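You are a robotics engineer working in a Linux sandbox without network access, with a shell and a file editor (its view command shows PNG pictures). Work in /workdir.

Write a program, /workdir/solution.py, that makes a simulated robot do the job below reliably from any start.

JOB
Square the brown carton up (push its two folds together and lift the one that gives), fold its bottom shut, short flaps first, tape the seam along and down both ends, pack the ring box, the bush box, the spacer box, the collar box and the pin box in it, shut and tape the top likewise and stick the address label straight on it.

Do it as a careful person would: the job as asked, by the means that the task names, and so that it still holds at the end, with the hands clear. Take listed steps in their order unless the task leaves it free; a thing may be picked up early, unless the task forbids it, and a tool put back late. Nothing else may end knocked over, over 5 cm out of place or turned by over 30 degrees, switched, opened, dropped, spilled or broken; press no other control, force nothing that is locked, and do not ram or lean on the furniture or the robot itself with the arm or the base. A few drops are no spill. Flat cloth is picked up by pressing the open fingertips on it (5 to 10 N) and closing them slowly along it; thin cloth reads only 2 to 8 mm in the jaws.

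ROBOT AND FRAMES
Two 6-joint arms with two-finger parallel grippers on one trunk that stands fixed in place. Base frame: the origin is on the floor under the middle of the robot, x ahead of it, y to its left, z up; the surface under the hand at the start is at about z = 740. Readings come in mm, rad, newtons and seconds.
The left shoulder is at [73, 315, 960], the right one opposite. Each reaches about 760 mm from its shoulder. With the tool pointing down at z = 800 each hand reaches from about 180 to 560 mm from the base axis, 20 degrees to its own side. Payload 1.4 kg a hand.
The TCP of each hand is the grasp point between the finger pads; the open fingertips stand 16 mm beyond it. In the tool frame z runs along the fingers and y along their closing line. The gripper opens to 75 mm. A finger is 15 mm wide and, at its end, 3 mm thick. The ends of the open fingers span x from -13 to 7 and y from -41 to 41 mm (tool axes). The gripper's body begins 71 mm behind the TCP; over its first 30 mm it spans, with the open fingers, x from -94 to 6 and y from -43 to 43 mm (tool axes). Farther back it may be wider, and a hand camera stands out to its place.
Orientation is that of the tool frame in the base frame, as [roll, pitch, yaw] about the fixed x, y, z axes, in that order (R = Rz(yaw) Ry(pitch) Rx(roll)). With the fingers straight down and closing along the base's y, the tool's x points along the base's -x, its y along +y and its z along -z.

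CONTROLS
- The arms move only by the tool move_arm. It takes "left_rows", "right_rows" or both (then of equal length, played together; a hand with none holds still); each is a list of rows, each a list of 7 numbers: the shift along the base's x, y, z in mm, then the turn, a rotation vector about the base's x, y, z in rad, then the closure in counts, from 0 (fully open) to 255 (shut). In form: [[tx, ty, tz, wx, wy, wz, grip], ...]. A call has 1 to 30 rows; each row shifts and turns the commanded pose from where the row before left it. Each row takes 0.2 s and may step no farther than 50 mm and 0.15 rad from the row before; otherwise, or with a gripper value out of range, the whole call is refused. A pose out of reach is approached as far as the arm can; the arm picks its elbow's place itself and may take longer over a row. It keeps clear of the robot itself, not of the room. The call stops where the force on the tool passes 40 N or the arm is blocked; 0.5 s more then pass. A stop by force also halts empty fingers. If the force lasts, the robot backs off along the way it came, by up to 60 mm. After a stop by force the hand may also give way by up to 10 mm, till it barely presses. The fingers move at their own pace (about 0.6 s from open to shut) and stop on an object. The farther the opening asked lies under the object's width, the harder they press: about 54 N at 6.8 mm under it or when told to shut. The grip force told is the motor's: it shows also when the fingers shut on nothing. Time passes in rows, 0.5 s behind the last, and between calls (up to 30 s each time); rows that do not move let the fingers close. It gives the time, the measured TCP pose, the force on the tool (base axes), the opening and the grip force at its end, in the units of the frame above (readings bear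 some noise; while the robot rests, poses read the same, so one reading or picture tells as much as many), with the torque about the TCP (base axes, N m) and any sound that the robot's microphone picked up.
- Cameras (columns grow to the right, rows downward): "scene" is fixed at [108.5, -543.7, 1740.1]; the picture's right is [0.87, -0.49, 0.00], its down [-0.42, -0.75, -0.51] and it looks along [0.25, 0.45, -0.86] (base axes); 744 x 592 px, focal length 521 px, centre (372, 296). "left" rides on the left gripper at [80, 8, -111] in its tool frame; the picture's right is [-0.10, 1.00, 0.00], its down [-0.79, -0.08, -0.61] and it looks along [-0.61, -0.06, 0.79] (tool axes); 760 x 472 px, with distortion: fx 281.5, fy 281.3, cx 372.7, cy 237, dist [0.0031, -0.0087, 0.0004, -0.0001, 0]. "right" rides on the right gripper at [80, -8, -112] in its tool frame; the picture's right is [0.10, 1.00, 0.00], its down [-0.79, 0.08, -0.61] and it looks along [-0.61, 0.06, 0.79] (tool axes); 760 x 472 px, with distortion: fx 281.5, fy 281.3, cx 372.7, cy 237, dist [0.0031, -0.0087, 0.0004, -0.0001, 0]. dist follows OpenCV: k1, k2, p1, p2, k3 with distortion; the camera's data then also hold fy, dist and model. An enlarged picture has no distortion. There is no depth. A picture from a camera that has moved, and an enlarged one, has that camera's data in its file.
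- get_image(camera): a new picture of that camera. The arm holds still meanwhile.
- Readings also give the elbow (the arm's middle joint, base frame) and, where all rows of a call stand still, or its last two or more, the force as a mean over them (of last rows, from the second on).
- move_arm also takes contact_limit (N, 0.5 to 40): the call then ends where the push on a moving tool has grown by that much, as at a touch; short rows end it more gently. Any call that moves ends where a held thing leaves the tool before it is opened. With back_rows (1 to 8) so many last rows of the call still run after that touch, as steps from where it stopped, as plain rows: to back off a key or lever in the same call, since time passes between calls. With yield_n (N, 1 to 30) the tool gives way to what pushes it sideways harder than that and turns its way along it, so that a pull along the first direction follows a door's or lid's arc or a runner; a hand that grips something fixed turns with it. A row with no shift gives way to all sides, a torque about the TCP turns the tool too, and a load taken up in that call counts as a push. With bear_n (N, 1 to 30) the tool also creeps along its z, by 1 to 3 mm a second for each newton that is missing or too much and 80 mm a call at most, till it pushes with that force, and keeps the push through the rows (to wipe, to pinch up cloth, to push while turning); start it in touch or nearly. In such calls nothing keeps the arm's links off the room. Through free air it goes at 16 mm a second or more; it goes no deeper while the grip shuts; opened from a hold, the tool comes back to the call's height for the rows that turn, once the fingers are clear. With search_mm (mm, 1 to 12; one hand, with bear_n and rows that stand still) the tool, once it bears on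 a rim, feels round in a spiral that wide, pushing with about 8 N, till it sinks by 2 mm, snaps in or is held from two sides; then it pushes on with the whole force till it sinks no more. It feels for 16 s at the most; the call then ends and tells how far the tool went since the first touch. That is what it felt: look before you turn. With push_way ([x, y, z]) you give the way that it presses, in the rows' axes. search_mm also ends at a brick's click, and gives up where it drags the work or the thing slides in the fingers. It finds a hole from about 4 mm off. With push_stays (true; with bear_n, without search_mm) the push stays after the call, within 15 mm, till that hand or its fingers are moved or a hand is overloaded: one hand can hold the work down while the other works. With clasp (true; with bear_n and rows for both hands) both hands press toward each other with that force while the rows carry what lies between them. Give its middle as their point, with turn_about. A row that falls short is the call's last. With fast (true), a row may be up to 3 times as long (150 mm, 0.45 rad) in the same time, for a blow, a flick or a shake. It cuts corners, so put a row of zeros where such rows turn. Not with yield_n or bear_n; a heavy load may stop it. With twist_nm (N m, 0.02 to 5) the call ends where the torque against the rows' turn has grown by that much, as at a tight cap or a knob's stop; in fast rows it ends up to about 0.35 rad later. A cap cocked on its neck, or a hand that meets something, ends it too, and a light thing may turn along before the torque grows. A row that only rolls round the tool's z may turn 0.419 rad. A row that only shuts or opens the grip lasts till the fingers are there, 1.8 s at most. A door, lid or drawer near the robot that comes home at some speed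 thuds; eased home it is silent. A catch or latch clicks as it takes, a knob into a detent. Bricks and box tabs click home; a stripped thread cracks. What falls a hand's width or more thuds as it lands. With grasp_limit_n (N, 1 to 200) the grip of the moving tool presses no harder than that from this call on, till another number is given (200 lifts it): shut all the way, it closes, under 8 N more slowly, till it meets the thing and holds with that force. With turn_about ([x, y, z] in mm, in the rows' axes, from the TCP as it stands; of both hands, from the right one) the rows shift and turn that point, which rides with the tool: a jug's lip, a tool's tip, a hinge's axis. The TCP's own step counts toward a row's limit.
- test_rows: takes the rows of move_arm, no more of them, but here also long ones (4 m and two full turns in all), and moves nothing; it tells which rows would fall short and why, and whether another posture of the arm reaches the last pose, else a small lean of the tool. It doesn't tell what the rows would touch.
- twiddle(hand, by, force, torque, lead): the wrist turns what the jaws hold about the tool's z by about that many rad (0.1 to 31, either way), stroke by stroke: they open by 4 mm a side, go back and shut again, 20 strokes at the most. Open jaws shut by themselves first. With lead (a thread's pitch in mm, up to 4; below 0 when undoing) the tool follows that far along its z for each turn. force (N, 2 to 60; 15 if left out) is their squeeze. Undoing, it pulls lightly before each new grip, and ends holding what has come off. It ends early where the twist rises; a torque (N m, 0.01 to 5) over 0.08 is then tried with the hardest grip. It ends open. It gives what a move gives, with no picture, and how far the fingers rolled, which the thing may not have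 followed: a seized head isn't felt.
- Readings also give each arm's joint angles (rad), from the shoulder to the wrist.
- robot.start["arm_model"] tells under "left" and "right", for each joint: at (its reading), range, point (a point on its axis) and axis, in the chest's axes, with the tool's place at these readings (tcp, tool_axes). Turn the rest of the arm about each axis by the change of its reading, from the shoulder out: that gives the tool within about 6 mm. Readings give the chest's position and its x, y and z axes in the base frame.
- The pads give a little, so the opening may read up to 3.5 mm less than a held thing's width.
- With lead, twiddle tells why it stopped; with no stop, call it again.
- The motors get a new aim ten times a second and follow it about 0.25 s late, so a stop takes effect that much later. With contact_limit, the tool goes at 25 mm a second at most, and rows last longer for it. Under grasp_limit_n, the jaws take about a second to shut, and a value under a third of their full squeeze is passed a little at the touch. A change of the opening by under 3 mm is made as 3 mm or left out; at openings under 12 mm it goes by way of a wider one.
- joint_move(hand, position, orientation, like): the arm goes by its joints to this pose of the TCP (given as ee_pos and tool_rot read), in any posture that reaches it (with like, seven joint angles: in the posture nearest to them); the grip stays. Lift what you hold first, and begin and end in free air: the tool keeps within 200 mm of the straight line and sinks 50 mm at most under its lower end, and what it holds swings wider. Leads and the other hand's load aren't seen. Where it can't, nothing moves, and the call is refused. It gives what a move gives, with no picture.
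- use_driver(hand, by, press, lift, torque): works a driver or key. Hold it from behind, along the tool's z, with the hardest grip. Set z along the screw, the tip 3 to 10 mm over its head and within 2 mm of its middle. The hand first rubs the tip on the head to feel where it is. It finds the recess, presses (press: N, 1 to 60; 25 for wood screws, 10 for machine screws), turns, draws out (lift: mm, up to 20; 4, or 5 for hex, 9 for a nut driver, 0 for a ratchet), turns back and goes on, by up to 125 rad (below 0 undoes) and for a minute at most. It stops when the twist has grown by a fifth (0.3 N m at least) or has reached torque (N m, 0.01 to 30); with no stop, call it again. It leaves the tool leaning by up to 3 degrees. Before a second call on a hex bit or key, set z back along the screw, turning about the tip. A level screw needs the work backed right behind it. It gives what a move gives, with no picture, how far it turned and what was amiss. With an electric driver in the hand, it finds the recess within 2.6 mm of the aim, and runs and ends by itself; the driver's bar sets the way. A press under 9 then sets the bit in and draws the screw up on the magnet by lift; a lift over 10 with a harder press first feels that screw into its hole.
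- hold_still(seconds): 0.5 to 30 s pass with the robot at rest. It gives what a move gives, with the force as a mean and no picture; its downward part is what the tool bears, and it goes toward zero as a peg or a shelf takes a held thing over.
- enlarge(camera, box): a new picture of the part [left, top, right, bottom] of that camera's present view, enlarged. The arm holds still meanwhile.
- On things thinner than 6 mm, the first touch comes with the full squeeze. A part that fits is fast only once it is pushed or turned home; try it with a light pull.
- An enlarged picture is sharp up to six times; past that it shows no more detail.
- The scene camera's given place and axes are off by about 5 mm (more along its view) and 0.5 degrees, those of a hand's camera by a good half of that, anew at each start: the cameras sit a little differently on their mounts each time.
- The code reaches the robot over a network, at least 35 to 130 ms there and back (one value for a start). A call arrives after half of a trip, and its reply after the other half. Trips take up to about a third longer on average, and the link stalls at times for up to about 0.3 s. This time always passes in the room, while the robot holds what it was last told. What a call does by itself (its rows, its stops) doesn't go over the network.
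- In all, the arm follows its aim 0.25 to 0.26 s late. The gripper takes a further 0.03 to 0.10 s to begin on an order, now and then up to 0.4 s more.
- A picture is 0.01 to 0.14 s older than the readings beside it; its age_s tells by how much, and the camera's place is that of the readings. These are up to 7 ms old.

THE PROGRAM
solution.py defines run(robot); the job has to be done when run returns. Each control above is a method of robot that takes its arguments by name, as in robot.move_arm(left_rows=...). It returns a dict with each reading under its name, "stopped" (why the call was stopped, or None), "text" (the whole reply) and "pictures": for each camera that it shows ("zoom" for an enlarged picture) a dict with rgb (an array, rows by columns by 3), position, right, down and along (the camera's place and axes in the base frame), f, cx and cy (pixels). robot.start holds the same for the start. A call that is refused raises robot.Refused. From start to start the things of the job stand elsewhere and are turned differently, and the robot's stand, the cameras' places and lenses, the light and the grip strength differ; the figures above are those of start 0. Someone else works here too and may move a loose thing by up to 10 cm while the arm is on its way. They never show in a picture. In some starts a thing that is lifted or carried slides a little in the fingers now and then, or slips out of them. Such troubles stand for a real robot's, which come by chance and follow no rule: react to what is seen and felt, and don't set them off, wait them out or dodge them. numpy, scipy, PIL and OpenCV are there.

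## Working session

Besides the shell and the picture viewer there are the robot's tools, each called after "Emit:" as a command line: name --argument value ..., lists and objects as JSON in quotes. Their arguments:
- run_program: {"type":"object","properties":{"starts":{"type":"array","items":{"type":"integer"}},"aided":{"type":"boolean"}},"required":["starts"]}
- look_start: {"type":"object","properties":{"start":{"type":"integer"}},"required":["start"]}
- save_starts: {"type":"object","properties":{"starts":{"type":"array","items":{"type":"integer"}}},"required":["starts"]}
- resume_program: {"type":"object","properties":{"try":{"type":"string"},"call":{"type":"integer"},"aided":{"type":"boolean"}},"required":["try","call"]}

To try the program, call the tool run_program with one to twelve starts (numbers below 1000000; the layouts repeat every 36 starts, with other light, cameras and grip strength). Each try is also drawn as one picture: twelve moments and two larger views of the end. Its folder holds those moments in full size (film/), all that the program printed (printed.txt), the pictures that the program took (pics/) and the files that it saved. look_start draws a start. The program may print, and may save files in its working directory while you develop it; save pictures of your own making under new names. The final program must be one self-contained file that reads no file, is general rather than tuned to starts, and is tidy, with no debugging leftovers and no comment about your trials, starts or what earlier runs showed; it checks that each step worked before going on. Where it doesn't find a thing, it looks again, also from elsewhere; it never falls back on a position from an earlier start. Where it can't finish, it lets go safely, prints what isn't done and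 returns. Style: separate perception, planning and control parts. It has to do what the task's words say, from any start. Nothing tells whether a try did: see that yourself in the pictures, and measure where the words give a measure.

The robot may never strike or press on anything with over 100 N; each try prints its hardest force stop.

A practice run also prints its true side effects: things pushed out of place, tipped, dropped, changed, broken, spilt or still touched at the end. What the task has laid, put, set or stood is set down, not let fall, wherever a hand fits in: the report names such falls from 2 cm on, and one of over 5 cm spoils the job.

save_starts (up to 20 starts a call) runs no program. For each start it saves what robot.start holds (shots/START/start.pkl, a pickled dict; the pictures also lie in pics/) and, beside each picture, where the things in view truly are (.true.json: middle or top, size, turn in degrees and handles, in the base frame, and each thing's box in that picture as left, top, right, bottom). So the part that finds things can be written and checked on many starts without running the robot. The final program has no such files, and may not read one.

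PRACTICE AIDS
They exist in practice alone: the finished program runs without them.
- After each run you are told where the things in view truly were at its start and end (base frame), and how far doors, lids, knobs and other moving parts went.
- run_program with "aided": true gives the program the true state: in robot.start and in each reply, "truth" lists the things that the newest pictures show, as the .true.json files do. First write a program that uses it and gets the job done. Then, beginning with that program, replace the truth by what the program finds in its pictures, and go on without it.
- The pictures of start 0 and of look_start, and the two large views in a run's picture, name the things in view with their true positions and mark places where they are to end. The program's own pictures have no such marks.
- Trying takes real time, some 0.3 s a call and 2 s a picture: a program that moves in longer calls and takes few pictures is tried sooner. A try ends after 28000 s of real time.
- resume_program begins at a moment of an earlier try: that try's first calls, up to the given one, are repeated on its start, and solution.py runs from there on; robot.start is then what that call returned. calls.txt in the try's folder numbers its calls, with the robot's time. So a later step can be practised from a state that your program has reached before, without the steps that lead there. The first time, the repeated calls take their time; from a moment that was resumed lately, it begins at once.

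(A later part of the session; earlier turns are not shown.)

```bash
cd /workdir; cat src/70_job.py
```

```text
# =============================================================================
# The job, step by step
# =============================================================================

ATTEMPTS = 6
BOX_WEIGHT = 2.5
ROLLER_OFFSETS = (-2, -6, 3)        # across the seam, from one pass of the tape gun to the next


class Job:
    """Each step first looks how things stand, so that it can be begun anew after trouble."""

    def __init__(self, robot):
        self.rig, self.world = Rig(robot), World()
        self.mover = Mover(self.rig, self.world)
        self.eyes, self.porter = Eyes(self.mover), Porter(self.mover)
        self.layout = self.gun_home = None
        self.passes, self.strip_laid = 0, False     # of the tape gun, at the seam that is being taped
        self.in_hand = {}       # by hand: the name of the thing, its grasp and where it was taken from

    def steps(self):
        return [('look over the table', self.look_over),
                ('make room', self.make_room),
                ('square the carton up', self.square_up),
                ('fold the bottom shut', self.fold_bottom),
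                ('tape the bottom', lambda: self.tape(self.fold_bottom, self.layout.bottom, EMPTY_PROP)),
                ('turn the carton over', self.turn_over),
                *[('pack the ' + name, lambda name=name: self.pack(name)) for name in SLOTS],
                ('fold the top shut', self.fold_top),
                ('tape the top', lambda: self.tape(self.fold_top, self.layout.top, FULL_PROP)),
                ('stick the label on', self.stick_label)]

    def closing_steps(self):
        """What is done at the end even if the job could not be finished."""
        return [('put the tape gun back', self.put_gun_back)] * bool(self.layout) + [('take the hands clear', self.finish)]

    def attempt(self, name, step):
        """Whether the step could be done."""
        for count in range(ATTEMPTS):
            try:
                if count:
                    self.recover()
                step()
                return True
            except (Trouble, self.rig.robot.Refused) as trouble:
                print('%s: %s' % (name, trouble))
        return False

    def recover(self):
        """Get the hands free after trouble: find what has slipped from them and set down what has not."""
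        self.eyes.sure = False
        self.mover.recover()
        for hand, (name, grasp, source) in list(self.in_hand.items()):
            arm = self.rig[hand]
            if not self.porter.holds(grasp) or not arm.carried:
                self.porter.release(hand, grasp.gap)
                self.laid(hand, flat_pose(*(arm.aim @ grasp.hold.inverse()).p[:2], source.yaw, source.p[2]))
                self.eyes.locate_gun() if name == 'gun' else self.find_stray(name)
            elif name != 'gun':
                self.put(hand, source)

    # ------------------------------------------------------------------------- boxes and gun

    def laid(self, hand, pose):
        """Note that the thing from the hand now lies at pose."""
        name = self.in_hand.pop(hand)[0]
        if name == 'gun':
            self.world.gun = pose
        else:
            self.world.boxes[name] = Block(pose, vec(*BOXES[name][1]) / 2)

    def find_stray(self, name):
        """Find a box that has gone astray, on the table or in the carton."""
        world = self.world
        try:
            self.eyes.locate_box(name)
            if np.all(np.abs(world.carton.pose.local(world.boxes[name].pose.p)) < vec(WIDTH, LENGTH, DEPTH) / 2):
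                world.remove(name)
        except Trouble:
            if not shows_in(self.eyes.watch_spot(world.carton.rim.p), world.carton, name):
                raise
            world.remove(name)

    def put(self, hand, pose):
        self.porter.put(self.in_hand[hand][1], pose)
        self.laid(hand, pose)

    def put_if_free(self, hand, pose):
        """Set a box down at pose; if something lies there, take it back and see what has moved."""
        _, grasp, source = self.in_hand[hand]
        if self.porter.put(grasp, pose, 14):
            self.laid(hand, pose)
        else:
            self.put(hand, source)
            self.eyes.check_boxes(self.eyes.watch_spot(pose.p, 130))

    def pick(self, name, grasp, pose, solids, weight, middle):
        try:
            self.porter.pick(grasp, pose, solids, weight, middle)
        finally:
            if self.rig[grasp.hand].carried:
                self.in_hand[grasp.hand] = (name, grasp, pose)
                self.world.remove(name)

    def reach_box(self, name, plan):
        """Take a hand over a box as plan(box) says: with a grasp, and what is to follow. Gives both."""
        world = self.world
        for _ in range(4):
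            box = world.boxes[name]
            grasp, sequel = plan(box)
            self.porter.hover(grasp, box.pose)
            self.eyes.locate_box(name, self.eyes.look(grasp.hand))
            distance, angle = box.pose.gap(world.boxes[name].pose)
            if distance < 8 and angle < 10:
                return grasp, sequel
        raise Trouble('the %s does not stay where it is' % name)

    def pick_box(self, name, grasp):
        box = self.world.boxes[name]
        self.pick(name, grasp, box.pose, [box], BOX_WEIGHT, box.pose.p)

    def fetch_gun(self, hold):
        world, grasp = self.world, gun_grasp(hold)
        if 'right' in self.in_hand:
            if self.in_hand['right'][1].hold is hold:
                return
            self.put('right', self.layout.gun_rest)
        for _ in range(4):
            gun = world.gun
            if margin('right', [(gun @ hold).backed(height) for height in (0, HOVER)]) < 2:
                if hold is CARRY_GRASP:
                    raise Trouble('the tape gun is out of reach')
                self.move_gun(self.layout.gun_rest)
                continue
            self.porter.hover(grasp, gun)
            self.eyes.locate_gun()
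            if gun.gap(world.gun)[0] < 15:
                gun = world.gun
                return self.pick('gun', grasp, gun, gun_solids(gun) + drooped_head(gun @ hold, gun), GUN_WEIGHT, gun.at(GUN_MIDDLE))
        raise Trouble('the tape gun does not stay where it is')

    def move_gun(self, goal):
        self.fetch_gun(CARRY_GRASP)
        self.put('right', goal)

    def move_box(self, name, busy, least_room=0):
        """Park a box clear of the busy points; if it cannot be grasped where it lies, only draw it out from there."""
        world = self.world

        def plan(box):
            grasp, room = best_grasp(box, world.solids(name))
            if room < 3:
                return best_drawing(box, world.table, world.solids(name))
            goal, room = best_parking(name, grasp, world, self.layout, busy)
            if room < least_room:
                raise Crowded('there is no free place for the ' + name)
            return grasp, goal

        grasp, goal = self.reach_box(name, plan)
        if grasp.width:
            self.pick_box(name, grasp)
            self.put_if_free(grasp.hand, goal)
        else:
            self.porter.draw(grasp, world.boxes[name].pose, goal)
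            world.boxes[name] = world.boxes[name]._replace(pose=goal)
            self.eyes.locate_box(name, self.eyes.look(grasp.hand))

    def clear_boxes(self):
        """Park the boxes that lie in the way, the freest first."""
        world = self.world
        for _ in range(2 * len(BOXES)):
            names = [name for name, box in world.boxes.items() if self.layout.in_way(box)]
            if not names:
                break
            self.move_box(max(names, key=lambda name: best_grasp(world.boxes[name], world.solids(name))[1]), self.layout.busy)

    def make_packable(self, name, carton, busy):
        """If there is little room to pack a box into the carton from where it lies, move it, given a free place."""
        with suppress(Crowded):
            for wanted in (6, 3, 0):
                if best_packing(name, self.world.boxes[name], carton, self.world.solids('carton', name))[2] > wanted:
                    break
                self.move_box(name, busy, 3)

    # ------------------------------------------------------------------------- the steps

    def look_over(self):
        self.eyes.survey()
        self.gun_home, self.layout = self.world.gun, Layout(self.world)

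    def make_room(self):
        self.clear_boxes()
        if not self.world.gun or self.world.gun.gap(self.layout.gun_rest)[0] > 30:
            self.move_gun(self.layout.gun_rest)
        for name in SLOTS:
            self.make_packable(name, self.layout.open_carton, self.layout.busy)

    def square_up(self):
        world, goal = self.world, flat_pose(*self.layout.squaring).shifted(0, -Squarer.PLAY / 2, 0)
        if world.carton.shear < -80:
            Squarer(self.mover).hover()
        for _ in range(8):
            self.eyes.locate_lying()
            self.clear_boxes()
            squarer, short = Squarer(self.mover), -world.carton.shear
            distance, angle = squarer.flat.gap(goal)
            if short < 3.5:
                return
            if short < 80:
                squarer.open(90 - short, min(7.0, 0.4 * short))
            elif distance < 14 and angle < 5:
                squarer.open(FLAT, 7.0)
            else:
                squarer.drag(drag_path(squarer.flat, goal, world.solids('carton')))
        raise Trouble('the carton does not stay square')

    def tumble(self, place):
        """Give the carton a quarter turn forward."""
        before = self.world.carton
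        self.clear_boxes()
        self.mover.carry(tumble_path(before, place))
        self.eyes.locate_carton(self.world.carton, before, shear=3)
        if self.world.carton.pose.R[:, 2] @ before.pose.R[:, 2] > 0.7:
            raise Trouble('the carton did not turn')

    def slide(self, place, within=16.0):
        """Bring the carton to a place unless it is there."""
        aim = place
        for _ in range(3):
            if norm((self.world.carton.place - place) * (1, 1, 3)) < within:
                break
            self.clear_boxes()
            self.mover.carry(slide_path(self.world.carton, aim))
            self.eyes.locate_carton()
            aim = place + np.clip(aim - self.world.carton.place, -vec(14, 14, 7), vec(14, 14, 7))

    def fold_bottom(self):
        world = self.world
        self.eyes.make_sure()
        if world.carton.pose.R[2, 2] < 0.7:
            self.tumble(self.layout.folding)
        for _ in range(5):
            self.slide(self.layout.folding, 35)
            angles, folder = world.carton.upper, Folder(self.mover)
            risen = [hand for hand in SIDE if angles[hand] < 80 and angles['near'] < 20]
            if risen:
                folder.crease_shorts(SIDE)
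            elif not world.carton.half_shut:
                folder.crease_longs()
            else:
                return
            self.eyes.locate_flaps()
        raise Trouble('the flaps do not stay folded')

    def tape(self, fold, place, prop_force):
        """Tape the upper seam at the place; fold is the step that leaves its flaps half shut."""
        world = self.world
        if 'right' in self.in_hand:
            self.put('right', self.layout.gun_rest)
        if not self.strip_laid:
            self.eyes.make_sure()
            if not world.carton.half_shut:
                fold()
            self.slide(place)
            taper = Taper(self.eyes, prop_force, ROLLER_OFFSETS[self.passes % len(ROLLER_OFFSETS)])
            taper.set_flaps()
            self.fetch_gun(TAPE_GRASP)
            self.passes += 1
            taper.tape()
            self.strip_laid = True
            self.put('right', self.layout.gun_rest)
        whole, self.strip_laid = self.eyes.taped(), False
        if not whole:
            raise Trouble('the tape is not whole')
        world.carton, self.passes = world.carton.bent(**SHUT_FLAPS), 0

    def turn_over(self):
        world = self.world
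        self.eyes.make_sure()
        if world.carton.upper['near'] > 60:
            if world.carton.pose.R[2, 2] > 0.7:
                self.tumble(self.layout.tipping)
            if world.carton.pose.R[2, 2] > -0.7:
                self.tumble(self.layout.packing)
            world.carton = world.carton.inverted()
        self.slide(self.layout.packing, 30)
        for _ in range(3):
            upright = [hand for hand in SIDE if world.carton.upper[hand] > -48]
            if not upright:
                return
            Folder(self.mover).spread(upright)
            self.eyes.locate_flaps()
        raise Trouble('the short flaps do not stay spread')

    def pack(self, name):
        world = self.world
        self.eyes.make_sure()
        if name not in world.boxes:
            return
        self.mover.stand_aside(OTHER[hand_for(world.boxes[name].pose)])

        def plan(box):
            grasp, way, room = best_packing(name, box, world.carton, world.solids('carton', name))
            if room < -2:
                raise Trouble('the %s cannot be packed from where it lies' % name)
            return grasp, way

        self.make_packable(name, world.carton, points_of(world.carton.solids()))
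        grasp, way = self.reach_box(name, plan)
        self.pick_box(name, grasp)
        outward = np.sign(SLOTS[name][0])
        self.porter.pack(grasp, way, [world.carton.rim.R @ vec(outward * x, y, 0) for x, y in ((0, 0), (6, -6), (-4, -12))])
        _, _, source = self.in_hand.pop(grasp.hand)
        views = self.eyes.look(grasp.hand) + self.eyes.locate_flaps()
        if not shows_in(views, world.carton, name):
            world.boxes[name] = Block(source, vec(*BOXES[name][1]) / 2)
            self.find_stray(name)
            raise Trouble('the %s did not show in the carton' % name)

    def fold_top(self):
        world = self.world
        self.eyes.make_sure()
        for _ in range(3):
            self.slide(self.layout.packing, 35)
            angles, folder = world.carton.upper, Folder(self.mover)
            if world.carton.half_shut:
                return
            folder.shut_over_goods() if max(angles['near'], angles['far']) < 20 else folder.crease_longs()
            self.eyes.locate_flaps()
        raise Trouble('the flaps do not stay folded')

    def take_label(self):
        self.mover.stand_aside('right')
        self.eyes.locate_label()
        Labeller(self.mover).peel()
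        if self.eyes.label_left_behind():
            self.porter.release('left', 26)
            raise Trouble('the label stayed on its feeder')

    def stick_label(self):
        eyes, left = self.eyes, self.rig['left']
        if not eyes.sure and not left.carried and eyes.stuck_label():
            self.mover.stand_aside('left')
            Labeller(self.mover).press_down()
        else:
            eyes.make_sure()
            if not left.carried:
                self.take_label()
            labeller = Labeller(self.mover)
            labeller.bring()
            labeller.stick()
        label = eyes.stuck_label()
        if not label or abs(wrap(label.yaw - self.world.carton.seam.yaw, 180)) > 10:
            raise Trouble('the label is not straight on the carton')

    def put_gun_back(self):
        world = self.world
        self.eyes.make_sure()
        self.slide(place_clear_of(world, self.gun_home), 10)
        self.mover.stand_aside('left')
        self.move_gun(self.gun_home)
        self.eyes.locate_gun()
        distance, angle = world.gun.gap(self.gun_home)
        if distance > 20 or angle > 12:
            raise Trouble('the tape gun is not in its place')

    def finish(self):
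        """Set down what the hands hold and take them clear."""
        self.recover()
        if 'right' in self.in_hand:
            self.put('right', self.layout.gun_rest)
        self.mover.stand_aside(*SIDE)


def run(robot):
    job = Job(robot)
    steps = job.steps()
    while steps and job.attempt(*steps[0]):
        steps.pop(0)
    undone = [name for name, _ in steps] + [name for name, step in job.closing_steps() if not job.attempt(name, step)]
    print('Not done: ' + '; '.join(undone) if undone else 'All done.')
```

```bash
cd /workdir; cat src/40_ctrl.py src/50_moves.py
```

```text
# =============================================================================
# Control: soft arms with friction
# =============================================================================

JOINT_READINGS = [0, 1, 3, 4, 5, 6]
JOINT_DRAG = vec(0.33, 0.27, 0.35, 0.50, 0.72, 0.75)      # degrees that friction holds a joint back ...
DRAG_BY_LOAD = vec(0.09, 0.095, 0.09, 0.33, 0.33, 0.33)   # ... and more for each N m that it bears
JOINT_SAG = vec(0.05, -0.08, -0.28, 0.1, 0, 0)
JOINT_FLEX = vec(0.05, 0.055, 0.03, 0.21, 0.3, 0.3)       # degrees for each N m that the readings do not show
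BACKLASH = vec(0.18, 0.05, 0.05, 0.04, 0.11, 0.06)
LINK_WEIGHTS = ((11.8, (0, 0, 132)), (9.8, (130, 0, 50)), (4.4, (70, 0, 40)), (3.9, (30, 0, 0)), (7.4, (-40, 0, -80)))
ROW_TIME, ROW_SHIFT, ROW_TURN, CALL_ROWS = 0.2, 48.0, 8.3, 30
OPEN, SHUT, FULL_GAP = 0, 255, 75.0


def closure(gap):
    return int(round(np.clip(SHUT * (1 - gap / FULL_GAP), OPEN, SHUT)))


def row_between(start, end):
    return np.r_[end.p - start.p, to_rotvec(end.R @ start.R.T)]


def weight_torques(hand, q):
    """What the arm's own weight asks of the shoulder, elbow and wrist."""
    links = arm_links(hand, q)
    way = links[0].R[:, 0] * cos(q[1]) + links[0].R[:, 2] * sin(q[1])
    torques = np.zeros(6)
    for j in range(3):
        torques[j + 1] = -sum(weight * (link.at(middle) - links[j].p) @ way
                              for link, (weight, middle) in list(zip(links, LINK_WEIGHTS))[j:]) / 1000
    return torques


class Arm:
    """One arm's state: where it is wanted, what was sent and what it reads."""

    def __init__(self, hand, reply):
        self.hand = hand
        self.fault = np.zeros(12)       # true less read: joint angles, the camera's place and its turn
        self.lead = np.zeros(6)         # added to the command to overcome friction
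        self.torque = np.zeros(6)       # what the joints are asked to exert on the world
        self.load = None                # weight and its middle (tool frame) of what is carried
        self.carried = []               # its shape (tool frame)
        self.grip = OPEN
        self.take(reply)
        self.forget_command()

    def take(self, reply):
        self.read = np.degrees(np.array(reply[self.hand + '_joint angles'])[JOINT_READINGS])
        self.opening = float(reply[self.hand + '_finger_gap'])
        self.force = np.array(reply[self.hand + '_force'], float)

    def forget_command(self):
        """Take the arm's present place as its command, as after a stop."""
        self.lead, self.torque = np.zeros(6), np.zeros(6)
        self.aim = self.pose
        self.sent, self.homed = tool_pose(self.hand, self.read), False

    def correct(self, fault):
        """Take on newly learnt faults; the arm stays where it is."""
        self.aim = tool_pose(self.hand, solve_arm(self.hand, self.aim)[0] + fault[:6] - self.fault[:6])
        self.fault = fault

    def bend(self, q):
        return -JOINT_FLEX * (weight_torques(self.hand, q) + self.torque) - BACKLASH * np.clip(self.lead / 0.3, -1, 1)

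    @property
    def q(self):
        return self.read + self.fault[:6] + self.bend(self.read)

    @property
    def pose(self):
        return tool_pose(self.hand, self.q)

    @property
    def body(self):
        return Body(self.hand, solve_arm(self.hand, self.aim)[0], self.opening, self.carried)

    @property
    def miss(self):
        """Joint angles still missing to the aim."""
        return solve_arm(self.hand, self.aim)[0] - self.q

    def drag(self, q):
        return JOINT_DRAG + DRAG_BY_LOAD * np.abs(weight_torques(self.hand, q) + self.torque)

    def command(self, q):
        q = q - self.fault[:6] - self.bend(q) + JOINT_SAG + self.lead + np.degrees(self.torque / JOINT_STIFFNESS)
        return tool_pose(self.hand, np.clip(q, LIMITS[:, 0] + 0.3, LIMITS[:, 1] - 0.3))

    def commands(self, path, push):
        """Poses to send so that the tool truly follows path while exerting push(pose)."""
        before = solve_arm(self.hand, self.aim)[0]
        before -= np.clip(self.miss, -0.6, 0.6)
        torque, out = self.torque, []
        for i, pose in enumerate(path):
            q = solve_arm(self.hand, pose)[0]
            asked = push(pose) if push else np.zeros(6)
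            if self.load:
                asked = asked + wrench(pose, self.load[0] * UP, self.load[1])
            share = min(1.0, (i + 1) / min(3, len(path)))
            self.torque = torque + share * (joint_torques(self.hand, q, asked) - torque)
            drag = 0.95 * self.drag(q)
            self.lead = np.clip(self.lead + 5 * (q - before), -drag, drag)
            out.append(self.command(q))
            before = q
        self.aim = path[-1]
        return out

    def nudges(self):
        """Poses to send that ease each joint up to its aim."""
        q, miss = solve_arm(self.hand, self.aim)[0], self.miss
        drag, way = self.drag(q), np.sign(miss)
        short = way * self.lead > 0.7 * drag
        lead = np.where(short, self.lead + 0.9 * miss, 0.85 * drag * way)
        lead = np.clip(np.where(np.abs(miss) > 0.15, lead, self.lead), -3.5, 3.5)
        start, out = self.lead, []
        for share in (0.55, 0.8, 0.93, 1.0):
            self.lead = start + share * (lead - start)
            out.append(self.command(q))
        return out


def timed(routes, speed, turn_speed):
    """Sample the hands' routes (equally many waypoints each) once a row, easing in and out."""
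    count = len(next(iter(routes.values())))
    spans = []
    for i in range(count - 1):
        gaps = [route[i].gap(route[i + 1]) for route in routes.values()]
        spans.append(max(1e-6, max(max(d / speed, a / turn_speed) for d, a in gaps)))
    marks = np.r_[0, np.cumsum(spans)]
    rows = int(math.ceil(marks[-1] / ROW_TIME + 1.2))
    weights = np.ones(rows)
    weights[0], weights[-1] = 0.6, 0.3
    if rows > 3:
        weights[-2] = 0.7
    places = np.interp(np.cumsum(weights) / weights.sum() * marks[-1], marks, np.arange(count))
    paths = {}
    for hand, route in routes.items():
        index = np.minimum(places.astype(int), count - 2)
        paths[hand] = [route[i].toward(route[i + 1], s - i) for i, s in zip(index, places)]
    return paths


class Rig:
    """Both arms and the cameras."""

    def __init__(self, robot):
        self.robot = robot
        self.arms = {hand: Arm(hand, robot.start) for hand in SIDE}
        self.stopped, self.heard = None, ''

    def __getitem__(self, hand):
        return self.arms[hand]

    def call(self, name, **arguments):
        reply = getattr(self.robot, name)(**arguments)
        if 'left_joint angles' in reply:
            for arm in self.arms.values():
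                arm.take(reply)
        text = reply.get('text') or ''
        self.heard += ''.join(line for line in text.split('\n') if line.startswith('heard'))
        self.stopped = reply.get('stopped') or ('out of reach' if 'out of reach' in text else None)
        return reply

    def listen(self):
        """What has been heard since the last listening."""
        heard, self.heard = self.heard, ''
        return heard

    def send(self, commands, **options):
        """Play the commanded poses; too long steps are split. False if the robot stopped early."""
        rows = {hand: [] for hand in commands}
        for step in zip(*commands.values()):
            gaps = [self[hand].sent.gap(pose) for hand, pose in zip(commands, step)]
            parts = max(1, int(math.ceil(max(max(d / ROW_SHIFT, a / ROW_TURN) for d, a in gaps))))
            for hand, pose in zip(commands, step):
                arm = self[hand]
                rows[hand] += [(row_between(arm.sent, pose) / parts).tolist() + [arm.grip]] * parts
                arm.sent = pose
        total = len(next(iter(rows.values())))
        for first in range(0, total, CALL_ROWS):
            self.call('move_arm', **{hand + '_rows': part[first:first + CALL_ROWS] for hand, part in rows.items()},
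                      **options)
            if self.stopped:
                for arm in self.arms.values():
                    arm.forget_command()
                return False
        return True

    def allows(self, **postures):
        """Whether the robot would let itself be sent through these postures, hands in step."""
        rows = {}
        for hand, way in postures.items():
            arm = self[hand]
            poses = [arm.sent] + [tool_pose(hand, q - arm.fault[:6]) for q in way]
            rows[hand + '_rows'] = [row_between(a, b).tolist() + [arm.grip] for a, b in zip(poses, poses[1:])]
        return 'every row is in reach' in self.call('test_rows', **rows)['text']

    def move(self, speed=150.0, turn=32.0, push=None, rest=0, **routes):
        """Move along straight lines through the given waypoints, hands in step."""
        routes = {hand: [route] if isinstance(route, Pose) else list(route) for hand, route in routes.items()}
        longest = max(len(route) for route in routes.values())
        routes = {hand: [self[hand].aim] + route + route[-1:] * (longest - len(route))
                  for hand, route in routes.items()}
        paths = timed(routes, speed, turn)
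        return self.send({hand: self[hand].commands(path + path[-1:] * rest, (push or {}).get(hand))
                          for hand, path in paths.items()})

    def swing(self, speed=210.0, turn=42.0, **ways):
        """Move through the given postures along straight lines in joint space."""
        routes = {}
        for hand, way in ways.items():
            way = np.array([self[hand].body.q] + list(way))
            marks = np.cumsum([0] + [joint_span(a, b) + 1e-6 for a, b in zip(way, way[1:])])
            places = np.linspace(0, marks[-1], 41)[1:]
            postures = np.column_stack([np.interp(places, marks, angles) for angles in way.T])
            routes[hand] = [tool_pose(hand, q) for q in postures]
        return self.move(speed, turn, **routes)

    def settle(self, *hands, within=1.5, tries=2):
        """Nudge free hands until they read where they are wanted."""
        for _ in range(tries):
            gaps = {hand: self[hand].aim.gap(self[hand].pose) for hand in hands}
            commands = {hand: self[hand].nudges() for hand, (distance, angle) in gaps.items()
                        if distance > within or angle > within / 2}
            if not commands or not self.send(commands):
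                break

    def jaws(self, rows=1, limit=None, **gaps):
        """Set the openings (mm) while the arms stand still."""
        for hand, gap in gaps.items():
            self[hand].grip = closure(gap)
        options = {} if limit is None else {'grasp_limit_n': limit}
        return self.send({hand: [self[hand].sent] * rows for hand in gaps}, **options)

    def look(self, *hands):
        """The views of the hands' cameras once the arms have come to rest."""
        self.send({hand: [self[hand].sent] for hand in hands})
        views = []
        for hand in hands:
            arm = self[hand]
            picture = self.call('get_image', camera=hand)['pictures'][hand]
            view = View(hand, picture, arm.read, arm.bend(arm.read), arm.opening)
            view.pose = camera_pose(view, arm.fault)
            views.append(view)
        return views

    def home(self, hand):
        """Make a small move by the joints, after which the robot's command is known exactly."""
        arm = self[hand]
        q = np.clip(arm.read - vec(0, 0, 0, 2, 0, 0), LIMITS[:, 0] + 5, LIMITS[:, 1] - 5)
        sent = tool_pose(hand, q)
        try:
            self.call('joint_move', hand=hand, position=[float(v) for v in sent.p],
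                      orientation=[float(v) for v in Rotation.from_matrix(sent.R).as_euler('xyz')],
                      like=[float(v) for v in np.radians(np.insert(q, 2, 0.0))])
        except self.robot.Refused:
            return
        arm.forget_command()
        if not self.stopped:
            arm.sent, arm.homed = sent, True


# =============================================================================
# Control: moves that know the room
# =============================================================================

ASIDE = vec(-45, 10, 95, 45, 88, 50)        # a posture out of the other hand's way


def pressing(force, tool_point=TIP):
    return lambda pose: wrench(pose, force, tool_point)


class Mover:
    """Moves the arms among the things on the table."""

    def __init__(self, rig, world):
        self.rig, self.world = rig, world

    def around(self, hand, *left_out):
        """What a hand has to keep clear of."""
        return self.world.solids(*left_out) + body_solids(self.rig[OTHER[hand]].body)

    def travel(self, **goals):
        """Take free hands to their goals by ways that touch nothing."""
        rig = self.rig
        for hand in goals:
            if not rig[hand].homed:
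                rig.home(hand)
        postures = {hand: solve_arm(hand, goal)[0] for hand, goal in goals.items()}
        if len(goals) == 2:
            ways = {hand: plan_way(rig[hand].body, q, self.world.solids()) for hand, q in postures.items()}
            if all(ways.values()) and self.keep_apart(ways):
                return self.check(rig.swing(**ways))
        for hand in sorted(goals, key=lambda hand: -room_at(hand, postures[hand], body_points(rig[hand].body), self.around(hand))):
            way = self.way(hand, postures[hand])
            if not way and len(goals) == 1 and not rig[OTHER[hand]].torque.any():
                self.check(rig.swing(**{OTHER[hand]: self.way(OTHER[hand], ASIDE) or [rig[OTHER[hand]].body.q]}))
                way = self.way(hand, postures[hand])
            if not way:
                raise Trouble('no free way for the %s hand' % hand)
            self.check(rig.swing(**{hand: way}))

    def way(self, hand, posture):
        body, solids = self.rig[hand].body, self.around(hand)
        return plan_way(body, posture, solids) or plan_way(body, posture, solids, 10.0)

    def keep_apart(self, ways):
        """Whether the arms stay apart if they go their ways at once."""
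        lines = {}
        for hand, way in ways.items():
            body = self.rig[hand].body
            lines[hand] = [body._replace(q=q) for a, b in zip([body.q] + way, way) for q in joint_line(a, b)]
        on_tool = body_points(lines['left'][0])
        for share in np.linspace(0, 0.999, 14):
            left, right = (lines[hand][int(share * len(lines[hand]))] for hand in SIDE)
            if clearance(arm_points('left', left.q, on_tool), body_solids(right)) < 35:
                return False
        return True

    def move(self, *arguments, **routes):
        self.check(self.rig.move(*arguments, **routes))

    def check(self, went_through):
        if not went_through:
            raise Stopped(self.rig.stopped)

    def stand_aside(self, *hands):
        self.travel(**{hand: tool_pose(hand, ASIDE) for hand in hands})

    def back_off(self, hand):
        """Take a hand away from whatever it is close to."""
        arm, solids = self.rig[hand], self.around(hand)
        on_tool = body_points(arm.body)

        def room(pose):
            q, spare = solve_arm(hand, pose)
            return min(room_at(hand, q, on_tool, solids), 25) + 3 * min(spare - 2, 0)

        if room(arm.aim) < 20:
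            ways = [unit(way) for way in product((-1, 0, 1), (-1, 0, 1), (0, 1)) if any(way)] + [-arm.aim.R[:, 2]]
            way = max(ways, key=lambda way: sum(room(arm.aim.shifted(far * way)) for far in (8, 16, 30, 50)) - 3 * way @ arm.aim.R[:, 2])
            self.rig.move(50, **{hand: arm.aim.shifted(50 * way)})

    def recover(self):
        """Get both hands into free air and in step with the robot's command."""
        for hand in SIDE:
            self.back_off(hand)
        for hand in SIDE:
            if not self.rig[hand].homed:
                self.rig.home(hand)

    def carry(self, path):
        """Clasp the carton's end walls between the hands and take it along the path."""
        rig, carton = self.rig, self.world.carton
        clasps = {}
        for hand in SIDE:
            clasps[hand], room = best_clasp(hand, carton, path, self.world.solids('carton'))
            if room < -12:
                raise Trouble('the %s hand cannot clasp the carton' % hand)

        def both(*frames, off=0.0):
            return {hand: [frame @ off_wall(hand, clasp, off) for frame in frames] for hand, clasp in clasps.items()}

        def squeezing(hand):
            inward = clasps[hand].R.T @ vec(0, -SIDE[hand] * SQUEEZE, 0)
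            return lambda pose: wrench(pose, pose.R @ inward + 0.6 * UP, TIP)

        push = {hand: squeezing(hand) for hand in SIDE}
        rig.jaws(left=CLASP_GAP, right=CLASP_GAP)
        self.travel(**{hand: poses[0] for hand, poses in both(path[0], off=28).items()})
        self.move(60, **both(path[0], off=7))
        rig.settle(*SIDE)
        self.move(30, push=push, rest=2, **both(path[0]))
        self.move(85, 25, push=push, **both(*path[1:-1]))
        self.move(35, 20, push=push, **both(path[-1]))
        self.world.carton = carton.at(path[-1])
        self.move(30, rest=1, **both(path[-1], off=3))
        self.move(80, **both(path[-1], off=28))
```

```bash
cd /workdir; cat src/55_eyes.py; cat dev/dev.py
```

```text
# =============================================================================
# Control: looking at things
# =============================================================================

SURVEY = ((35, 7, 84, 76, 86, -18), (30, -14, 129, 9, 114, -64), (21, -10, 103, 49, 81, -11), (10, 5, 135, -35, 75, 100),
          (-7, 18, 82, 74, 122, 98), (2, 11, 72, 75, 91, 2), (2, -2, 100, 80, 90, -2), (4, 23, 70, 78, 58, -77),
          (-8, 33, 59, 71, 83, -58), (-20, 2, 130, -15, 55, -100), (-45, 20, 68, 74, 75, -97), (-46, 6, 100, 70, 45, -64),
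          (-29, 11, 76, 73, 85, -14), (-38, 3, 96, 78, 90, -20), (-39, -16, 125, 27, 43, 41))     # postures over the table
SEARCH_SPOTS = [vec(x, y, TABLE + 20) for x in (330, 540) for y in (-480, -250, 0, 250, 480)]


class Eyes:
    """Points the hands' cameras at things and keeps the world up to date."""

    def __init__(self, mover):
        self.mover, self.rig, self.world = mover, mover.rig, mover.world
        self.lenses, self.usual = {}, {}        # each hand's camera, and the table's tint in its pictures
        self.sure = False                       # whether the carton is as the world has it

    def survey(self):
        """Look over the whole table, learn the arms' faults from the pictures and find everything."""
        rig, world, views = self.rig, self.world, []
        for left, right in zip(SURVEY, SURVEY[::-1]):
            self.mover.travel(left=tool_pose('left', vec(*left)), right=tool_pose('right', vec(*right)))
            views += rig.look(*SIDE)
        faults, sights = calibrate(views)
        for hand in SIDE:
            rig[hand].correct(faults[hand])
            own = [view for view in views if view.hand == hand]
            self.lenses[hand], self.usual[hand] = Lens(own[0].mount, own[0].f), table_tint(own)
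        for i, view in enumerate(views):
            other = views[i ^ 1]
            view.arms = arm_solids(other.hand, other.read + faults[other.hand][:6], other.gap)
            balance(view, self.usual[view.hand])
        world.carton = self.search('flat carton', find_flat, views)
        world.label = self.search('label', find_label, views)
        world.gun = self.search('tape gun', find_gun, views)
        feeder = feeder_solids(world.label)
        boxes = {name: find_box(views, name, hiders=feeder) for name in BOXES}
        world.boxes = {name: box for name, box in boxes.items() if box}
        known = [solid for solids in world.things().values() for solid in solids]
        world.table = find_table(views, known)
        world.clutter = [find_relief(views, sights, world.table, known)]
        for name in BOXES.keys() - world.boxes.keys():
            world.boxes[name] = self.search(name, lambda views: find_box(views, name, hiders=world.solids()))

    def look(self, *hands):
        views = self.rig.look(*hands)
        for view in views:
            view.arms = body_solids(self.rig[OTHER[view.hand]].body)
            balance(view, self.usual[view.hand])
        return views

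    def watch(self, points, facing, distance, hands, earlier=()):
        """Views of the points from places other than those of the earlier views."""
        rig, goals, shunned = self.rig, {}, [view.pose.p for view in earlier]
        bodies = {hand: rig[hand].body for hand in SIDE}
        for hand in hands:
            solids = self.world.solids() + (body_solids(bodies[OTHER[hand]]) if OTHER[hand] in goals or len(hands) == 1 else [])
            goals[hand] = lookout(bodies[hand], self.lenses[hand], points, facing, solids, distance, shunned)
            bodies[hand] = bodies[hand]._replace(q=solve_arm(hand, goals[hand])[0])
            shunned.append((goals[hand] @ self.lenses[hand].mount).p)
        self.mover.travel(**goals)
        return self.look(*hands)

    def free_hands(self):
        return [hand for hand in SIDE if not self.rig[hand].carried]

    def watch_spot(self, spot, reach=70.0, earlier=()):
        """A view from above of the place round a spot."""
        hands = sorted(self.free_hands(), key=lambda hand: -SIDE[hand] * spot[1])[:1]
        return self.watch(spot + patch((-reach, -reach), (reach, reach), reach / 2), UP, 210 + reach, hands, earlier)

    def search(self, name, find, views=(), near=None):
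        """What find makes of the views, or else of more views from all over the table."""
        thing, views = views and find(views), []
        for spot in sorted(SEARCH_SPOTS, key=lambda spot: -spot[1] if near is None else norm(spot - near)):
            if thing:
                break
            views += self.watch_spot(spot, 110)
            thing = find(views[-3:])
        if not thing:
            raise Trouble('the %s is not to be seen' % name)
        return thing

    def locate(self, name, find, spot, reach, views=()):
        """What find(views, region) makes of the place where a thing was last seen, or else of the whole table."""
        region = region_around(spot, 130)
        thing, views = views and find(views, region), []
        while not thing and len(views) < 3:
            views += self.watch_spot(spot, reach, views)
            thing = find(views, region)
        return thing or self.search(name, lambda views: find(views, BENCH), views, spot)

    def locate_box(self, name, views=()):
        world = self.world
        before, hiders = world.boxes[name].pose, world.solids(name)
        box = self.locate(name, lambda views, region: find_box(views, name, region, hiders), before.p, 70, views)
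        world.boxes[name] = box._replace(pose=flat_pose(*box.pose.p[:2], before.yaw + wrap(box.pose.yaw - before.yaw, 180), box.pose.p[2]))

    def locate_gun(self):
        self.world.gun = self.locate('tape gun', find_gun, self.world.gun.at(90, 10, 0), 100)

    def check_gun_hold(self):
        if not still_held(*self.look('right'), self.rig['right'].pose, TAPE_GRASP):
            raise Trouble('the tape gun has shifted in the fingers')

    def locate_label(self):
        self.world.label = self.locate('label', find_label, self.world.label.p, 70)

    def label_left_behind(self):
        """Whether the left hand, just off the feeder, still sees the label on it."""
        return colour_at(self.look('left'), self.world.label.at(patch((-20, -30), (50, 30))), 'white').mean() > 0.5

    def stuck_label(self):
        """The label's frame on the carton, or None."""
        views = self.locate_carton()
        carton = self.world.carton
        return find_stuck_label(views, carton) or find_stuck_label(self.watch_spot(carton.seam.p, 90, views), carton)

    def locate_carton(self, *guesses, **loose):
        """Find the opened carton near one of the guesses. Gives the views that showed it."""
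        world, views = self.world, []
        guesses = guesses or [world.carton]
        points = np.vstack([panel.corners[:4] for name, panel in world.carton.panels().items() for _ in range(1 + 2 * ('upper' in name))])
        middle = world.carton.pose.p
        facing = (points - middle) / np.linalg.norm(points - middle, axis=1, keepdims=True) + 0.7 * UP
        for attempt in range(3):
            views += self.watch(points + 0.06 * (points - middle), facing, 410, self.free_hands(), views)
            carton, fit = find_carton(views, guesses, loose, world.solids('carton'))
            if fit > 0.78 - 0.08 * attempt:
                world.carton, self.sure = carton, True
                self.check_boxes(views)
                return views
            if not attempt:
                guesses = [guess.moved(guess.place + shift) for guess in guesses[::1 + len(guesses) // 4]
                           for shift in product((0, -50, 50), (0, -50, 50), (0, -20, 20))]
        raise Trouble('the carton is not as expected')

    def locate_lying(self):
        """Find the carton as it lies, anywhere from flat to past square."""
        flat = flat_frame(self.world.carton)
        self.locate_carton(*[raised(flat, angle) for angle in np.arange(FLAT, 120, 8)], shear=10)

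    def locate_flaps(self):
        carton = self.world.carton
        others = [carton.bent(near=angle, far=angle) for angle in (50, 90) if carton.upper['near'] > HALF_SHUT]
        return self.locate_carton(carton, *others, shear=3, **dict.fromkeys(FLAP_TURN, 16))

    def tints_at(self, points, facing, hand, views):
        """The tints of points on a face; where the views do not show it, the hand looks at it."""
        more = []
        while face_tints(views + more, points, facing) is None:
            if len(more) == 3:
                raise Trouble('the carton cannot be seen well')
            more += self.watch(points.reshape(-1, 3), facing, 280, [hand], more)
        return face_tints(views + more, points, facing)

    def taped(self):
        """Whether tape holds the flaps shut all along the seam and goes on down both ends."""
        views = self.locate_flaps()
        return (min(self.world.carton.upper[name] for name in SIDES) > 62
                and all(tape_share(self.tints_at(*place, views)) > 0.8 for place in tape_places(self.world.carton)))

    def make_sure(self):
        """Find the carton anew if there has been trouble since it was last seen."""
        if not self.sure:
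            self.locate_flaps()

    def check_boxes(self, views):
        """Find anew each box that the views do not show where it was."""
        for name, box in list(self.world.boxes.items()):
            if colour_at(views, box.pose.at(box_ends(box.half)), BOXES[name][0], self.world.solids(name), 1.0).mean() < 0.35:
                self.locate_box(name)

# ---------------- dev only
import pickle, base64, os, sys, io, zlib, time, traceback
np.set_printoptions(precision=1, suppress=True, linewidth=200)
def plain(o):
    if isinstance(o,Pose): return ('POSE',o.p,o.R)
    if isinstance(o,(Block,Drum)): return [plain(v) for v in o]
    if isinstance(o,dict): return {k:plain(v) for k,v in o.items()}
    if isinstance(o,list): return [plain(v) for v in o]
    return o
def unplain(o):
    if isinstance(o,tuple) and len(o)==3 and isinstance(o[0],str) and o[0]=='POSE': return Pose(o[1],o[2])
    if isinstance(o,dict): return {k:unplain(v) for k,v in o.items()}
    if isinstance(o,list): return [unplain(v) for v in o]
    return o
_G=globals()
def dumps(o,known={}):
    ids={id(v):k for k,v in _G.items() if (isinstance(v,type) and getattr(v,'__module__',None)==Pose.__module__) or k in('TAPE_GRASP','CARRY_GRASP')}
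    ids.update({id(v):k for k,v in known.items() if v is not None})
    class P(pickle.Pickler):
        def persistent_id(s,x): return ids.get(id(x))
        def reducer_override(s,x): return (Relief,(x.corner,x.cell,x.heights)) if isinstance(x,Relief) else NotImplemented
    f=io.BytesIO(); P(f,4).dump(o); return zlib.compress(f.getvalue())
def loads(b,known={}):
    class U(pickle.Unpickler):
        def persistent_load(s,k): return known[k] if k in known else _G[k]
    return U(io.BytesIO(zlib.decompress(b))).load()
class D: n=0; t=0; T={}; calls=[]; views=[]; states={}; fits=[]; job=None; step=0; static=None; truths={}; fresh={}; trace=None
def note(*a):
    if D.trace is None: D.trace=open('trace.txt','w')
    print('%4d %5.0fs'%(D.n,D.t),*a,file=D.trace,flush=True)
def known():
    j=D.job; return dict(ROBOT=j.rig.robot,BUSY=j.layout and j.layout.busy,CLUTTER=j.world.clutter if j.layout else None)
def mark():
    j=D.job
    if j.layout and D.static is None: D.static=dumps(dict(BUSY=j.layout.busy,CLUTTER=j.world.clutter))
    D.states[D.n]=dumps((j,D.step,D.n,D.T),known())
def wrapm(cls,name,before=None,after=None):
    f=getattr(cls,name)
    def g(s,*a,**k):
        if before: before(s,*a,**k)
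        r=f(s,*a,**k)
        if after: after(s,r,*a,**k)
        return r
    setattr(cls,name,g)
def brief(T):
    short=lambda k: ''.join(w[0] for w in k.split()[2:4])
    return ' '.join('%s=%.0f'%(short(k),t['now']) for k,t in sorted(T.items(),key=lambda a:a[0].split()[3:4]+a[0].split()[2:3]) if 'now' in t)
def gauge(p):
    j=D.job; g=getattr(j,'gauge',None); return vec(*p) if g is None else g.at(vec(*p))
def prune(keep):
    for v in D.views[:len(D.views)-keep]: v.rgb=v.tints=v.shades=v.usable=None
def install():
    def called(s,r,name,**a):
        if name=='test_rows': D.n+=TESTN; note('  test',r['text'][:200]); return
        D.n+=1; D.t=r.get('time_s',D.t); D.t0=getattr(D,'t0',None) or D.t
        if D.t-D.t0>CAP or D.troubles>MAXT: raise RuntimeError('dev cap')
        T={t['name']:t for t in r.get('truth') or []}
        if name in('get_image','enlarge'): D.T.update(T); D.truths[D.n]=T; D.fresh.update(T)
        elif name!='get_image': D.fresh={}
        D.calls.append((D.n,name,{k:v for k,v in r.items() if k not in('pictures','truth')},{h:(s[h].aim.p,s[h].pose.p) for h in SIDE}))
        for l in (r.get('text') or '').split('\n'):
            if 'out of reach' in l or l.startswith('heard'): note('  !',l[:160])
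        if r.get('stopped'): note('  !! stopped',r['stopped'],*[(h,s[h].force,s[h].pose.p-s[h].aim.p) for h in SIDE])
    wrapm(Rig,'call',after=called)
    def looked(s,V,*hands):
        for i,v in enumerate(V): v.n=D.n-len(V)+i+1; D.views.append(v)
        if D.job.layout: prune(16)
    wrapm(Rig,'look',after=looked)
    def moving(s,speed=0,turn=0,push=None,rest=0,**routes):
        for h,r in routes.items():
            for p in ([r] if isinstance(r,Pose) else r):
                q,m=solve_arm(h,p)
                if m<0.5: note('  !! reach',h,p.p,q,round(m,1)); break
    wrapm(Rig,'move',before=moving)
    f=find_carton
    def fc(views,guesses,loose,hiders=()):
        t=time.process_time(); c,fit=f(views,guesses,loose,hiders); D.fits.append(([v.n for v in views],guesses,loose,hiders,c,fit)); T=D.fresh; e=''
        if 'brown carton' in T and 'brown carton back wall' in T: e='err %s'%(c.pose.p-gauge((vec(*T['brown carton']['centre'])+T['brown carton back wall']['centre'])/2))
        note('carton',c.place,'z %.0f up %.2f shear %.1f'%(c.pose.p[2],c.pose.R[2,2],c.shear),' '.join('%s=%.0f'%(k[0],c.upper[k]) for k in('left','right','near','far')),'fit %.2f'%fit,'moved',c.place-guesses[0].place,e,'|',brief(T),'%.1fs'%(time.process_time()-t)); return c,fit
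    _G['find_carton']=fc
    def tell(name,pose,dyaw=0,off=(0,0,0),period=180):
        t=D.fresh.get(name); j=D.job
        note(name,pose.p,'%.0f'%pose.yaw,*(['err',pose.at(off)-gauge(t['centre']),'%.1f'%wrap(pose.yaw-t['yaw']-dyaw-getattr(j,'gauge',ORIGIN).yaw,period),'tilt',t.get('tilt')] if t else []))
        mark()
    wrapm(Eyes,'locate_box',after=lambda s,r,name,*a: tell(name,s.world.boxes[name].pose,0,period=90))
    wrapm(Eyes,'locate_gun',after=lambda s,r: tell('red tape gun',s.world.gun,0,(93,17.5,0)))
    wrapm(Eyes,'locate_label',after=lambda s,r: tell('address label',s.world.label,90))
    wrapm(Eyes,'check_gun_hold',after=lambda s,r: note('hold [52 0 0] 0 true tilt',D.fresh.get('red tape gun',{}).get('tilt')))
    wrapm(Eyes,'locate_carton',after=lambda s,r,*a,**k: mark())
    def surveyed(s,r):
        prune(0)
        W=s.world; P=[(b.pose.p,vec(*D.T[n]['centre'])) for n,b in W.boxes.items() if n in D.T]
        if P:
            P+=[(W.label.p,vec(*D.T['address label']['centre']))]; A,B=np.array(P)[:,0],np.array(P)[:,1]; a,b=A-A.mean(0),B-B.mean(0)
            R=rot_z(deg(math.atan2((b[:,0]*a[:,1]-b[:,1]*a[:,0]).sum(),(b[:,:2]*a[:,:2]).sum()))); D.job.gauge=Pose(A.mean(0)-R@B.mean(0),R); note('gauge',D.job.gauge.p,D.job.gauge.yaw,np.abs(D.job.gauge.at(B)-A).max())
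        note('flat',flat_frame(W.carton).p,'%.1f'%flat_frame(W.carton).yaw,'gun',W.gun.p,W.gun.yaw,'label',W.label.p,{n:b.pose.p[:2] for n,b in W.boxes.items()})
    wrapm(Eyes,'survey',after=surveyed)
    wrapm(Job,'look_over',after=lambda s,r: note('layout',*[getattr(s.layout,k) for k in 'squaring folding bottom tipping packing top'.split()],s.layout.gun_rest.p,s.layout.gun_rest.yaw))
    def arg(a): return '%s/%.0f'%(a.p,a.yaw) if isinstance(a,Pose) else '%s lean %.0f gap %.0f'%(a.hand,deg(math.acos(-a.hold.R[2,2])),a.gap) if isinstance(a,Grasp) else '' if isinstance(a,list) and a and not isinstance(a[0],str) else str(a)
    for cls,names in ((Porter,'pick put pack draw'),(Squarer,'drag take_hold crack overbend'),(Folder,'crease_shorts shut_long spread shut_over_goods'),(Taper,'set_flaps step_aside first_end round_corner second_end'),(Labeller,'peel bring stick'),(Mover,'carry recover')):
        for n in names.split():
            if hasattr(cls,n): wrapm(cls,n,before=lambda s,*a,n=n,**k: note('>',n,*[arg(x) for x in a]))
    wrapm(Taper,'roll',after=lambda s,r,*a,**k: note('   roll',a[-1],k.get('push',''),s.roller))
    wrapm(Porter,'pick',after=lambda s,r,g,*a: note('   gap %.1f'%s.rig[g.hand].opening))
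    wrapm(Squarer,'squeeze',after=lambda s,r,*a,**k: note('   squeeze',a[0][-1],a[1],*[s.flat.local(s.rig[h].pose.p)-s.flat.local(s.rig[h].aim.p) for h in SIDE]))
    ts=tape_share; _G['tape_share']=lambda t: (note('   tape share %.2f'%ts(t)),ts(t))[1]
    def recovering(s): note('TROUBLE',sys.exc_info()[1] or '')
    _G['print']=lambda *a,**k: (_print(*a,**k), 'file' in k or (note('PRINT',*a),setattr(D,'troubles',D.troubles+1)))
_print=print
def save():
    V={v.n:(v.hand,v.read,v.bend,v.gap,v.pose,v.arms) for v in D.views}
    pickle.dump(dict(static=D.static,states=D.states,calls=D.calls,truths=D.truths,views=dumps(V),fits=dumps([(*f[:3],[],*f[4:]) for f in D.fits])),open('log.pkl','wb'))
def snap(cam='scene',X=None,rr=260):
    rig=D.job.rig
    if X is None: return rig.call('get_image',camera=cam)
    p=D.job.scene; d=np.array(X,float)-p['position']; z=d@p['along']; u=p['cx']+p['f']*(d@p['right'])/z; v=p['cy']+p['f']*(d@p['down'])/z; h=rr*p['f']/z; W,H=744,592
    rig.call('enlarge',camera='scene',box=[int(max(0,u-h*W/H)),int(max(0,v-h)),int(min(W,u+h*W/H)),int(min(H,v+h))])
TESTN=1; CAP=2100; MAXT=6; D.troubles=0
def extra(job): pass
def run(robot):
    install()
    if RESUME:
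        static,state=pickle.loads(base64.b64decode(RESUME)); D.static=static; K=loads(static) if static else {}
        D.job,D.step,D.n,D.T=loads(state,dict(K,ROBOT=robot))
    else:
        D.job=Job(robot); D.job.scene={k:v for k,v in robot.start['pictures']['scene'].items() if k!='rgb'}
    job=D.job; steps=job.steps()+[('gun back',job.put_gun_back)]
    if RESUME: job.eyes.sure=False; job.__dict__.setdefault('passes',0); job.__dict__.setdefault('strip_laid',False)
    try:
        extra(job)
        while D.step<min(LAST+1,len(steps)):
            note('==',D.step,steps[D.step][0]); mark()
            if not job.attempt(*steps[D.step]): print('FAILED',steps[D.step][0]); break
            D.step+=1
        else:
            mark()
            if D.step==len(steps): job.attempt('clear',job.finish); print('All done.')
    except Exception: print(traceback.format_exc()[-900:])
    save()
def state():
    T=D.fresh; c=D.job.world.carton; W=[(k.split()[2][0],c.pose.local(gauge(t['centre'])),t.get('tilt')) for k,t in T.items() if k.endswith(('left wall','right wall','back wall'))]
    note('      #',*['%s%s'%w[:2] for w in sorted(W,key=lambda w:w[0])],brief(T),*['%s %s'%(h[0].upper(),c.rim.local(D.job.rig[h].pose.at(TIP))) for h in SIDE])
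def filming(cls,name,rows=4,rr=230,X=None):
    "take scene pictures all through that method"
    def on(s,*a,**k): D.film=(rows,rr,X)
    def off(s,r,*a,**k): D.film=None
    wrapm(cls,name,before=on,after=off)
D.film=None; _send=Rig.send
def send(s,commands,**o):
    if not D.film: return _send(s,commands,**o)
    rows,rr,X=D.film; n=len(next(iter(commands.values()))); heard=''
    for i in range(0,n,rows):
        ok=_send(s,{h:c[i:i+rows] for h,c in commands.items()},**o); heard+=s.heard; stopped=s.stopped
        if n>1: snap(X=D.job.world.carton.pose.p+50*UP if X is None else X(),rr=rr); state()
        s.heard,s.stopped=heard,stopped
        if not ok: return False
    return True
Rig.send=send
```

```bash
cd /workdir; cat dev/tp.py; dev/tp.py 094 | cut -c1-420 | head -30
```

```text
import glob,re,sys
# tp.py RUNPREFIX : one line for each pass of the tape gun
for d in sorted(glob.glob('/workdir/runs/%s*'%sys.argv[1])):
    L=open(d+'/trace.txt').read().split('\n'); out=None; step=''
    for l in L:
        m=re.sub(r'^ *\d+ +\d+s +','',l)
        if m.startswith('== '): step=m.split()[-1]
        if '> first_end' in m: out=[d.split('_')[-1],step,l.split()[0]]
        if out is None: continue
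        if 'heard' in m: out.append(m.split('heard:')[1].replace(' ','').replace('rip','R').replace('snap','SNAP'))
        elif m.startswith('roll'): out.append('(%.0f %.0f %.0f)'%tuple(float(x) for x in m.split('[')[-1].rstrip(']').split()))
        elif m.startswith(('> round','> second')): out.append('||')
        elif m.startswith('> step'): out.append('<%s>'%m.split()[2])
        elif m.startswith('hold'): out.append('T'+m.split()[-1])
        elif m.startswith('PRINT') or m.startswith('> put'): print(' '.join(out),'=>',m[6:60] if m[0]=='P' else 'ok'); out=Nonebash: dev/tp.py: Permission denied
```

```bash
cd /workdir; grep -n "second_end" -A14 runs/094_start41/trace.txt | cut -c1-230 | head -50; sed -n 1,143p src/30_plan.py | grep -n "def strained" -A8
```

```text
76: 287   519s > second_end
77- 288   524s    roll (146, -14, 62.0)  [148.5   1.3 -13.4]
78- 292   534s   test every row is in reach
79- 293   536s    roll (138, -14, 62.0)  [140.1  -1.  -10.9]
80- 294   537s    roll (134.7, -14, 62.0) [-2.3  0. ] [133.6   1.5 -12.9]
81- 295   538s   ! right hand out of reach, approached as far as the arm can: row 3 (row 3: the arm would meet the other arm; short by 3.0 mm and 0.017 rad)
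82- 295   538s PRINT tape the bottom: out of reach
83- 295   538s > recover
84- 296   540s   ! heard: rip
85- 299   544s > put right lean 0 gap 54 [ 330. -340.  769.]/-80
86- 302   575s   ! heard: snap
87- 314   591s carton [ 459.4 -115.3   40. ] z 878 up 1.00 shear -0.1 l=95 r=94 n=89 f=90 fit 0.94 moved [-3.5  1.9 -0.5] err [-0.2  0.6  2. ] | bb=91 fb=91 lb=96 rb=96 ft=1 bw=90 lw=90 rw=90 0.5s
88- 314   591s > set_flaps
89- 329   623s red tape gun [ 333.1 -339.8  769. ] -81
90- 329   623s > pick right lean 0 gap 54 [ 333.1 -339.8  769. ]/-81  4.0 [ 363.9 -436.1  769. ]
--
110: 364   696s > second_end
111- 365   700s    roll (146, -14, 62.0)  [145.7   0.7 -13.8]
112- 369   710s   test every row is in reach
113- 370   712s    roll (138, -14, 62.0)  [139.8  -1.4 -14.2]
114- 371   713s   ! heard: rip
115- 371   713s    roll (134.7, -14, 62.0) [-2.3  0. ] [128.9   2.2 -15.4]
116- 372   714s   ! right hand out of reach, approached as far as the arm can: row 2 (row 2: the arm would meet the other arm; short by 6.0 mm and 0.017 rad)
117- 372   714s PRINT tape the bottom: out of reach
118- 372   714s > recover
119- 376   720s > put right lean 0 gap 54 [ 330. -340.  769.]/-80
120- 378   743s   ! heard: snap
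121- 388   756s carton [ 460.5 -118.1   39.2] z 878 up 1.00 shear -0.1 l=95 r=95 n=89 f=90 fit 0.94 moved [ 1.1 -2.8 -0.8] err [0.3 1.3 1.9] | bb=91 fb=90 lb=97 rb=95 ft=1 bw=90 lw=90 rw=90 0.8s
122- 388   756s > set_flaps
123- 403   789s red tape gun [ 332.4 -339.1  769. ] -81
124- 403   789s > pick right lean 0 gap 54 [ 332.4 -339.1  769. ]/-81  4.0 [ 363.1 -435.4  769. ]
--
145: 438   863s > second_end
146- 439   868s    roll (146, -14, 62.0)  [147.4  -0.  -14.8]
147- 441   874s   test every row is in reach
148- 442   876s    roll (138, -14, 62.0)  [140.6  -1.8 -12.7]
149- 443   878s    roll (134.7, -14, 62.0) [-2.3  0. ] [127.6   1.9 -12.7]
150- 444   878s   ! right hand out of reach, approached as far as the arm can: row 2 (row 2: the arm would meet the other arm; short by 7.0 mm and 0.017 rad)
151- 444   878s PRINT tape the bottom: out of reach
152- 444   878s > recover
153- 448   884s > put right lean 0 gap 54 [ 330. -340.  769.]/-80
154- 449   900s   ! heard: snap
155- 461   918s carton [ 462.9 -116.    38.1] z 877 up 1.00 shear 1.6 l=95 r=95 n=88 f=89 fit 0.95 moved [ 2.4  2.1 -1.1] err [-0.3  3.8  1. ] | bb=90 fb=90 lb=96 rb=95 lt=1 bw=90 lw=90 rw=90 0.5s
156- 461   918s > set_flaps
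157- 476   950s red tape gun [ 334.5 -340.   769. ] -81
158- 476   950s > pick right lean 0 gap 54 [ 334.5 -340.   769. ]/-81  4.0 [ 364.6 -436.5  769. ]
159- 483   966s    gap 22.0
--
178: 513  1025s > second_end
179- 514  1030s    roll (146, -14, 62.0)  [147.3  -1.2 -13.6]
```

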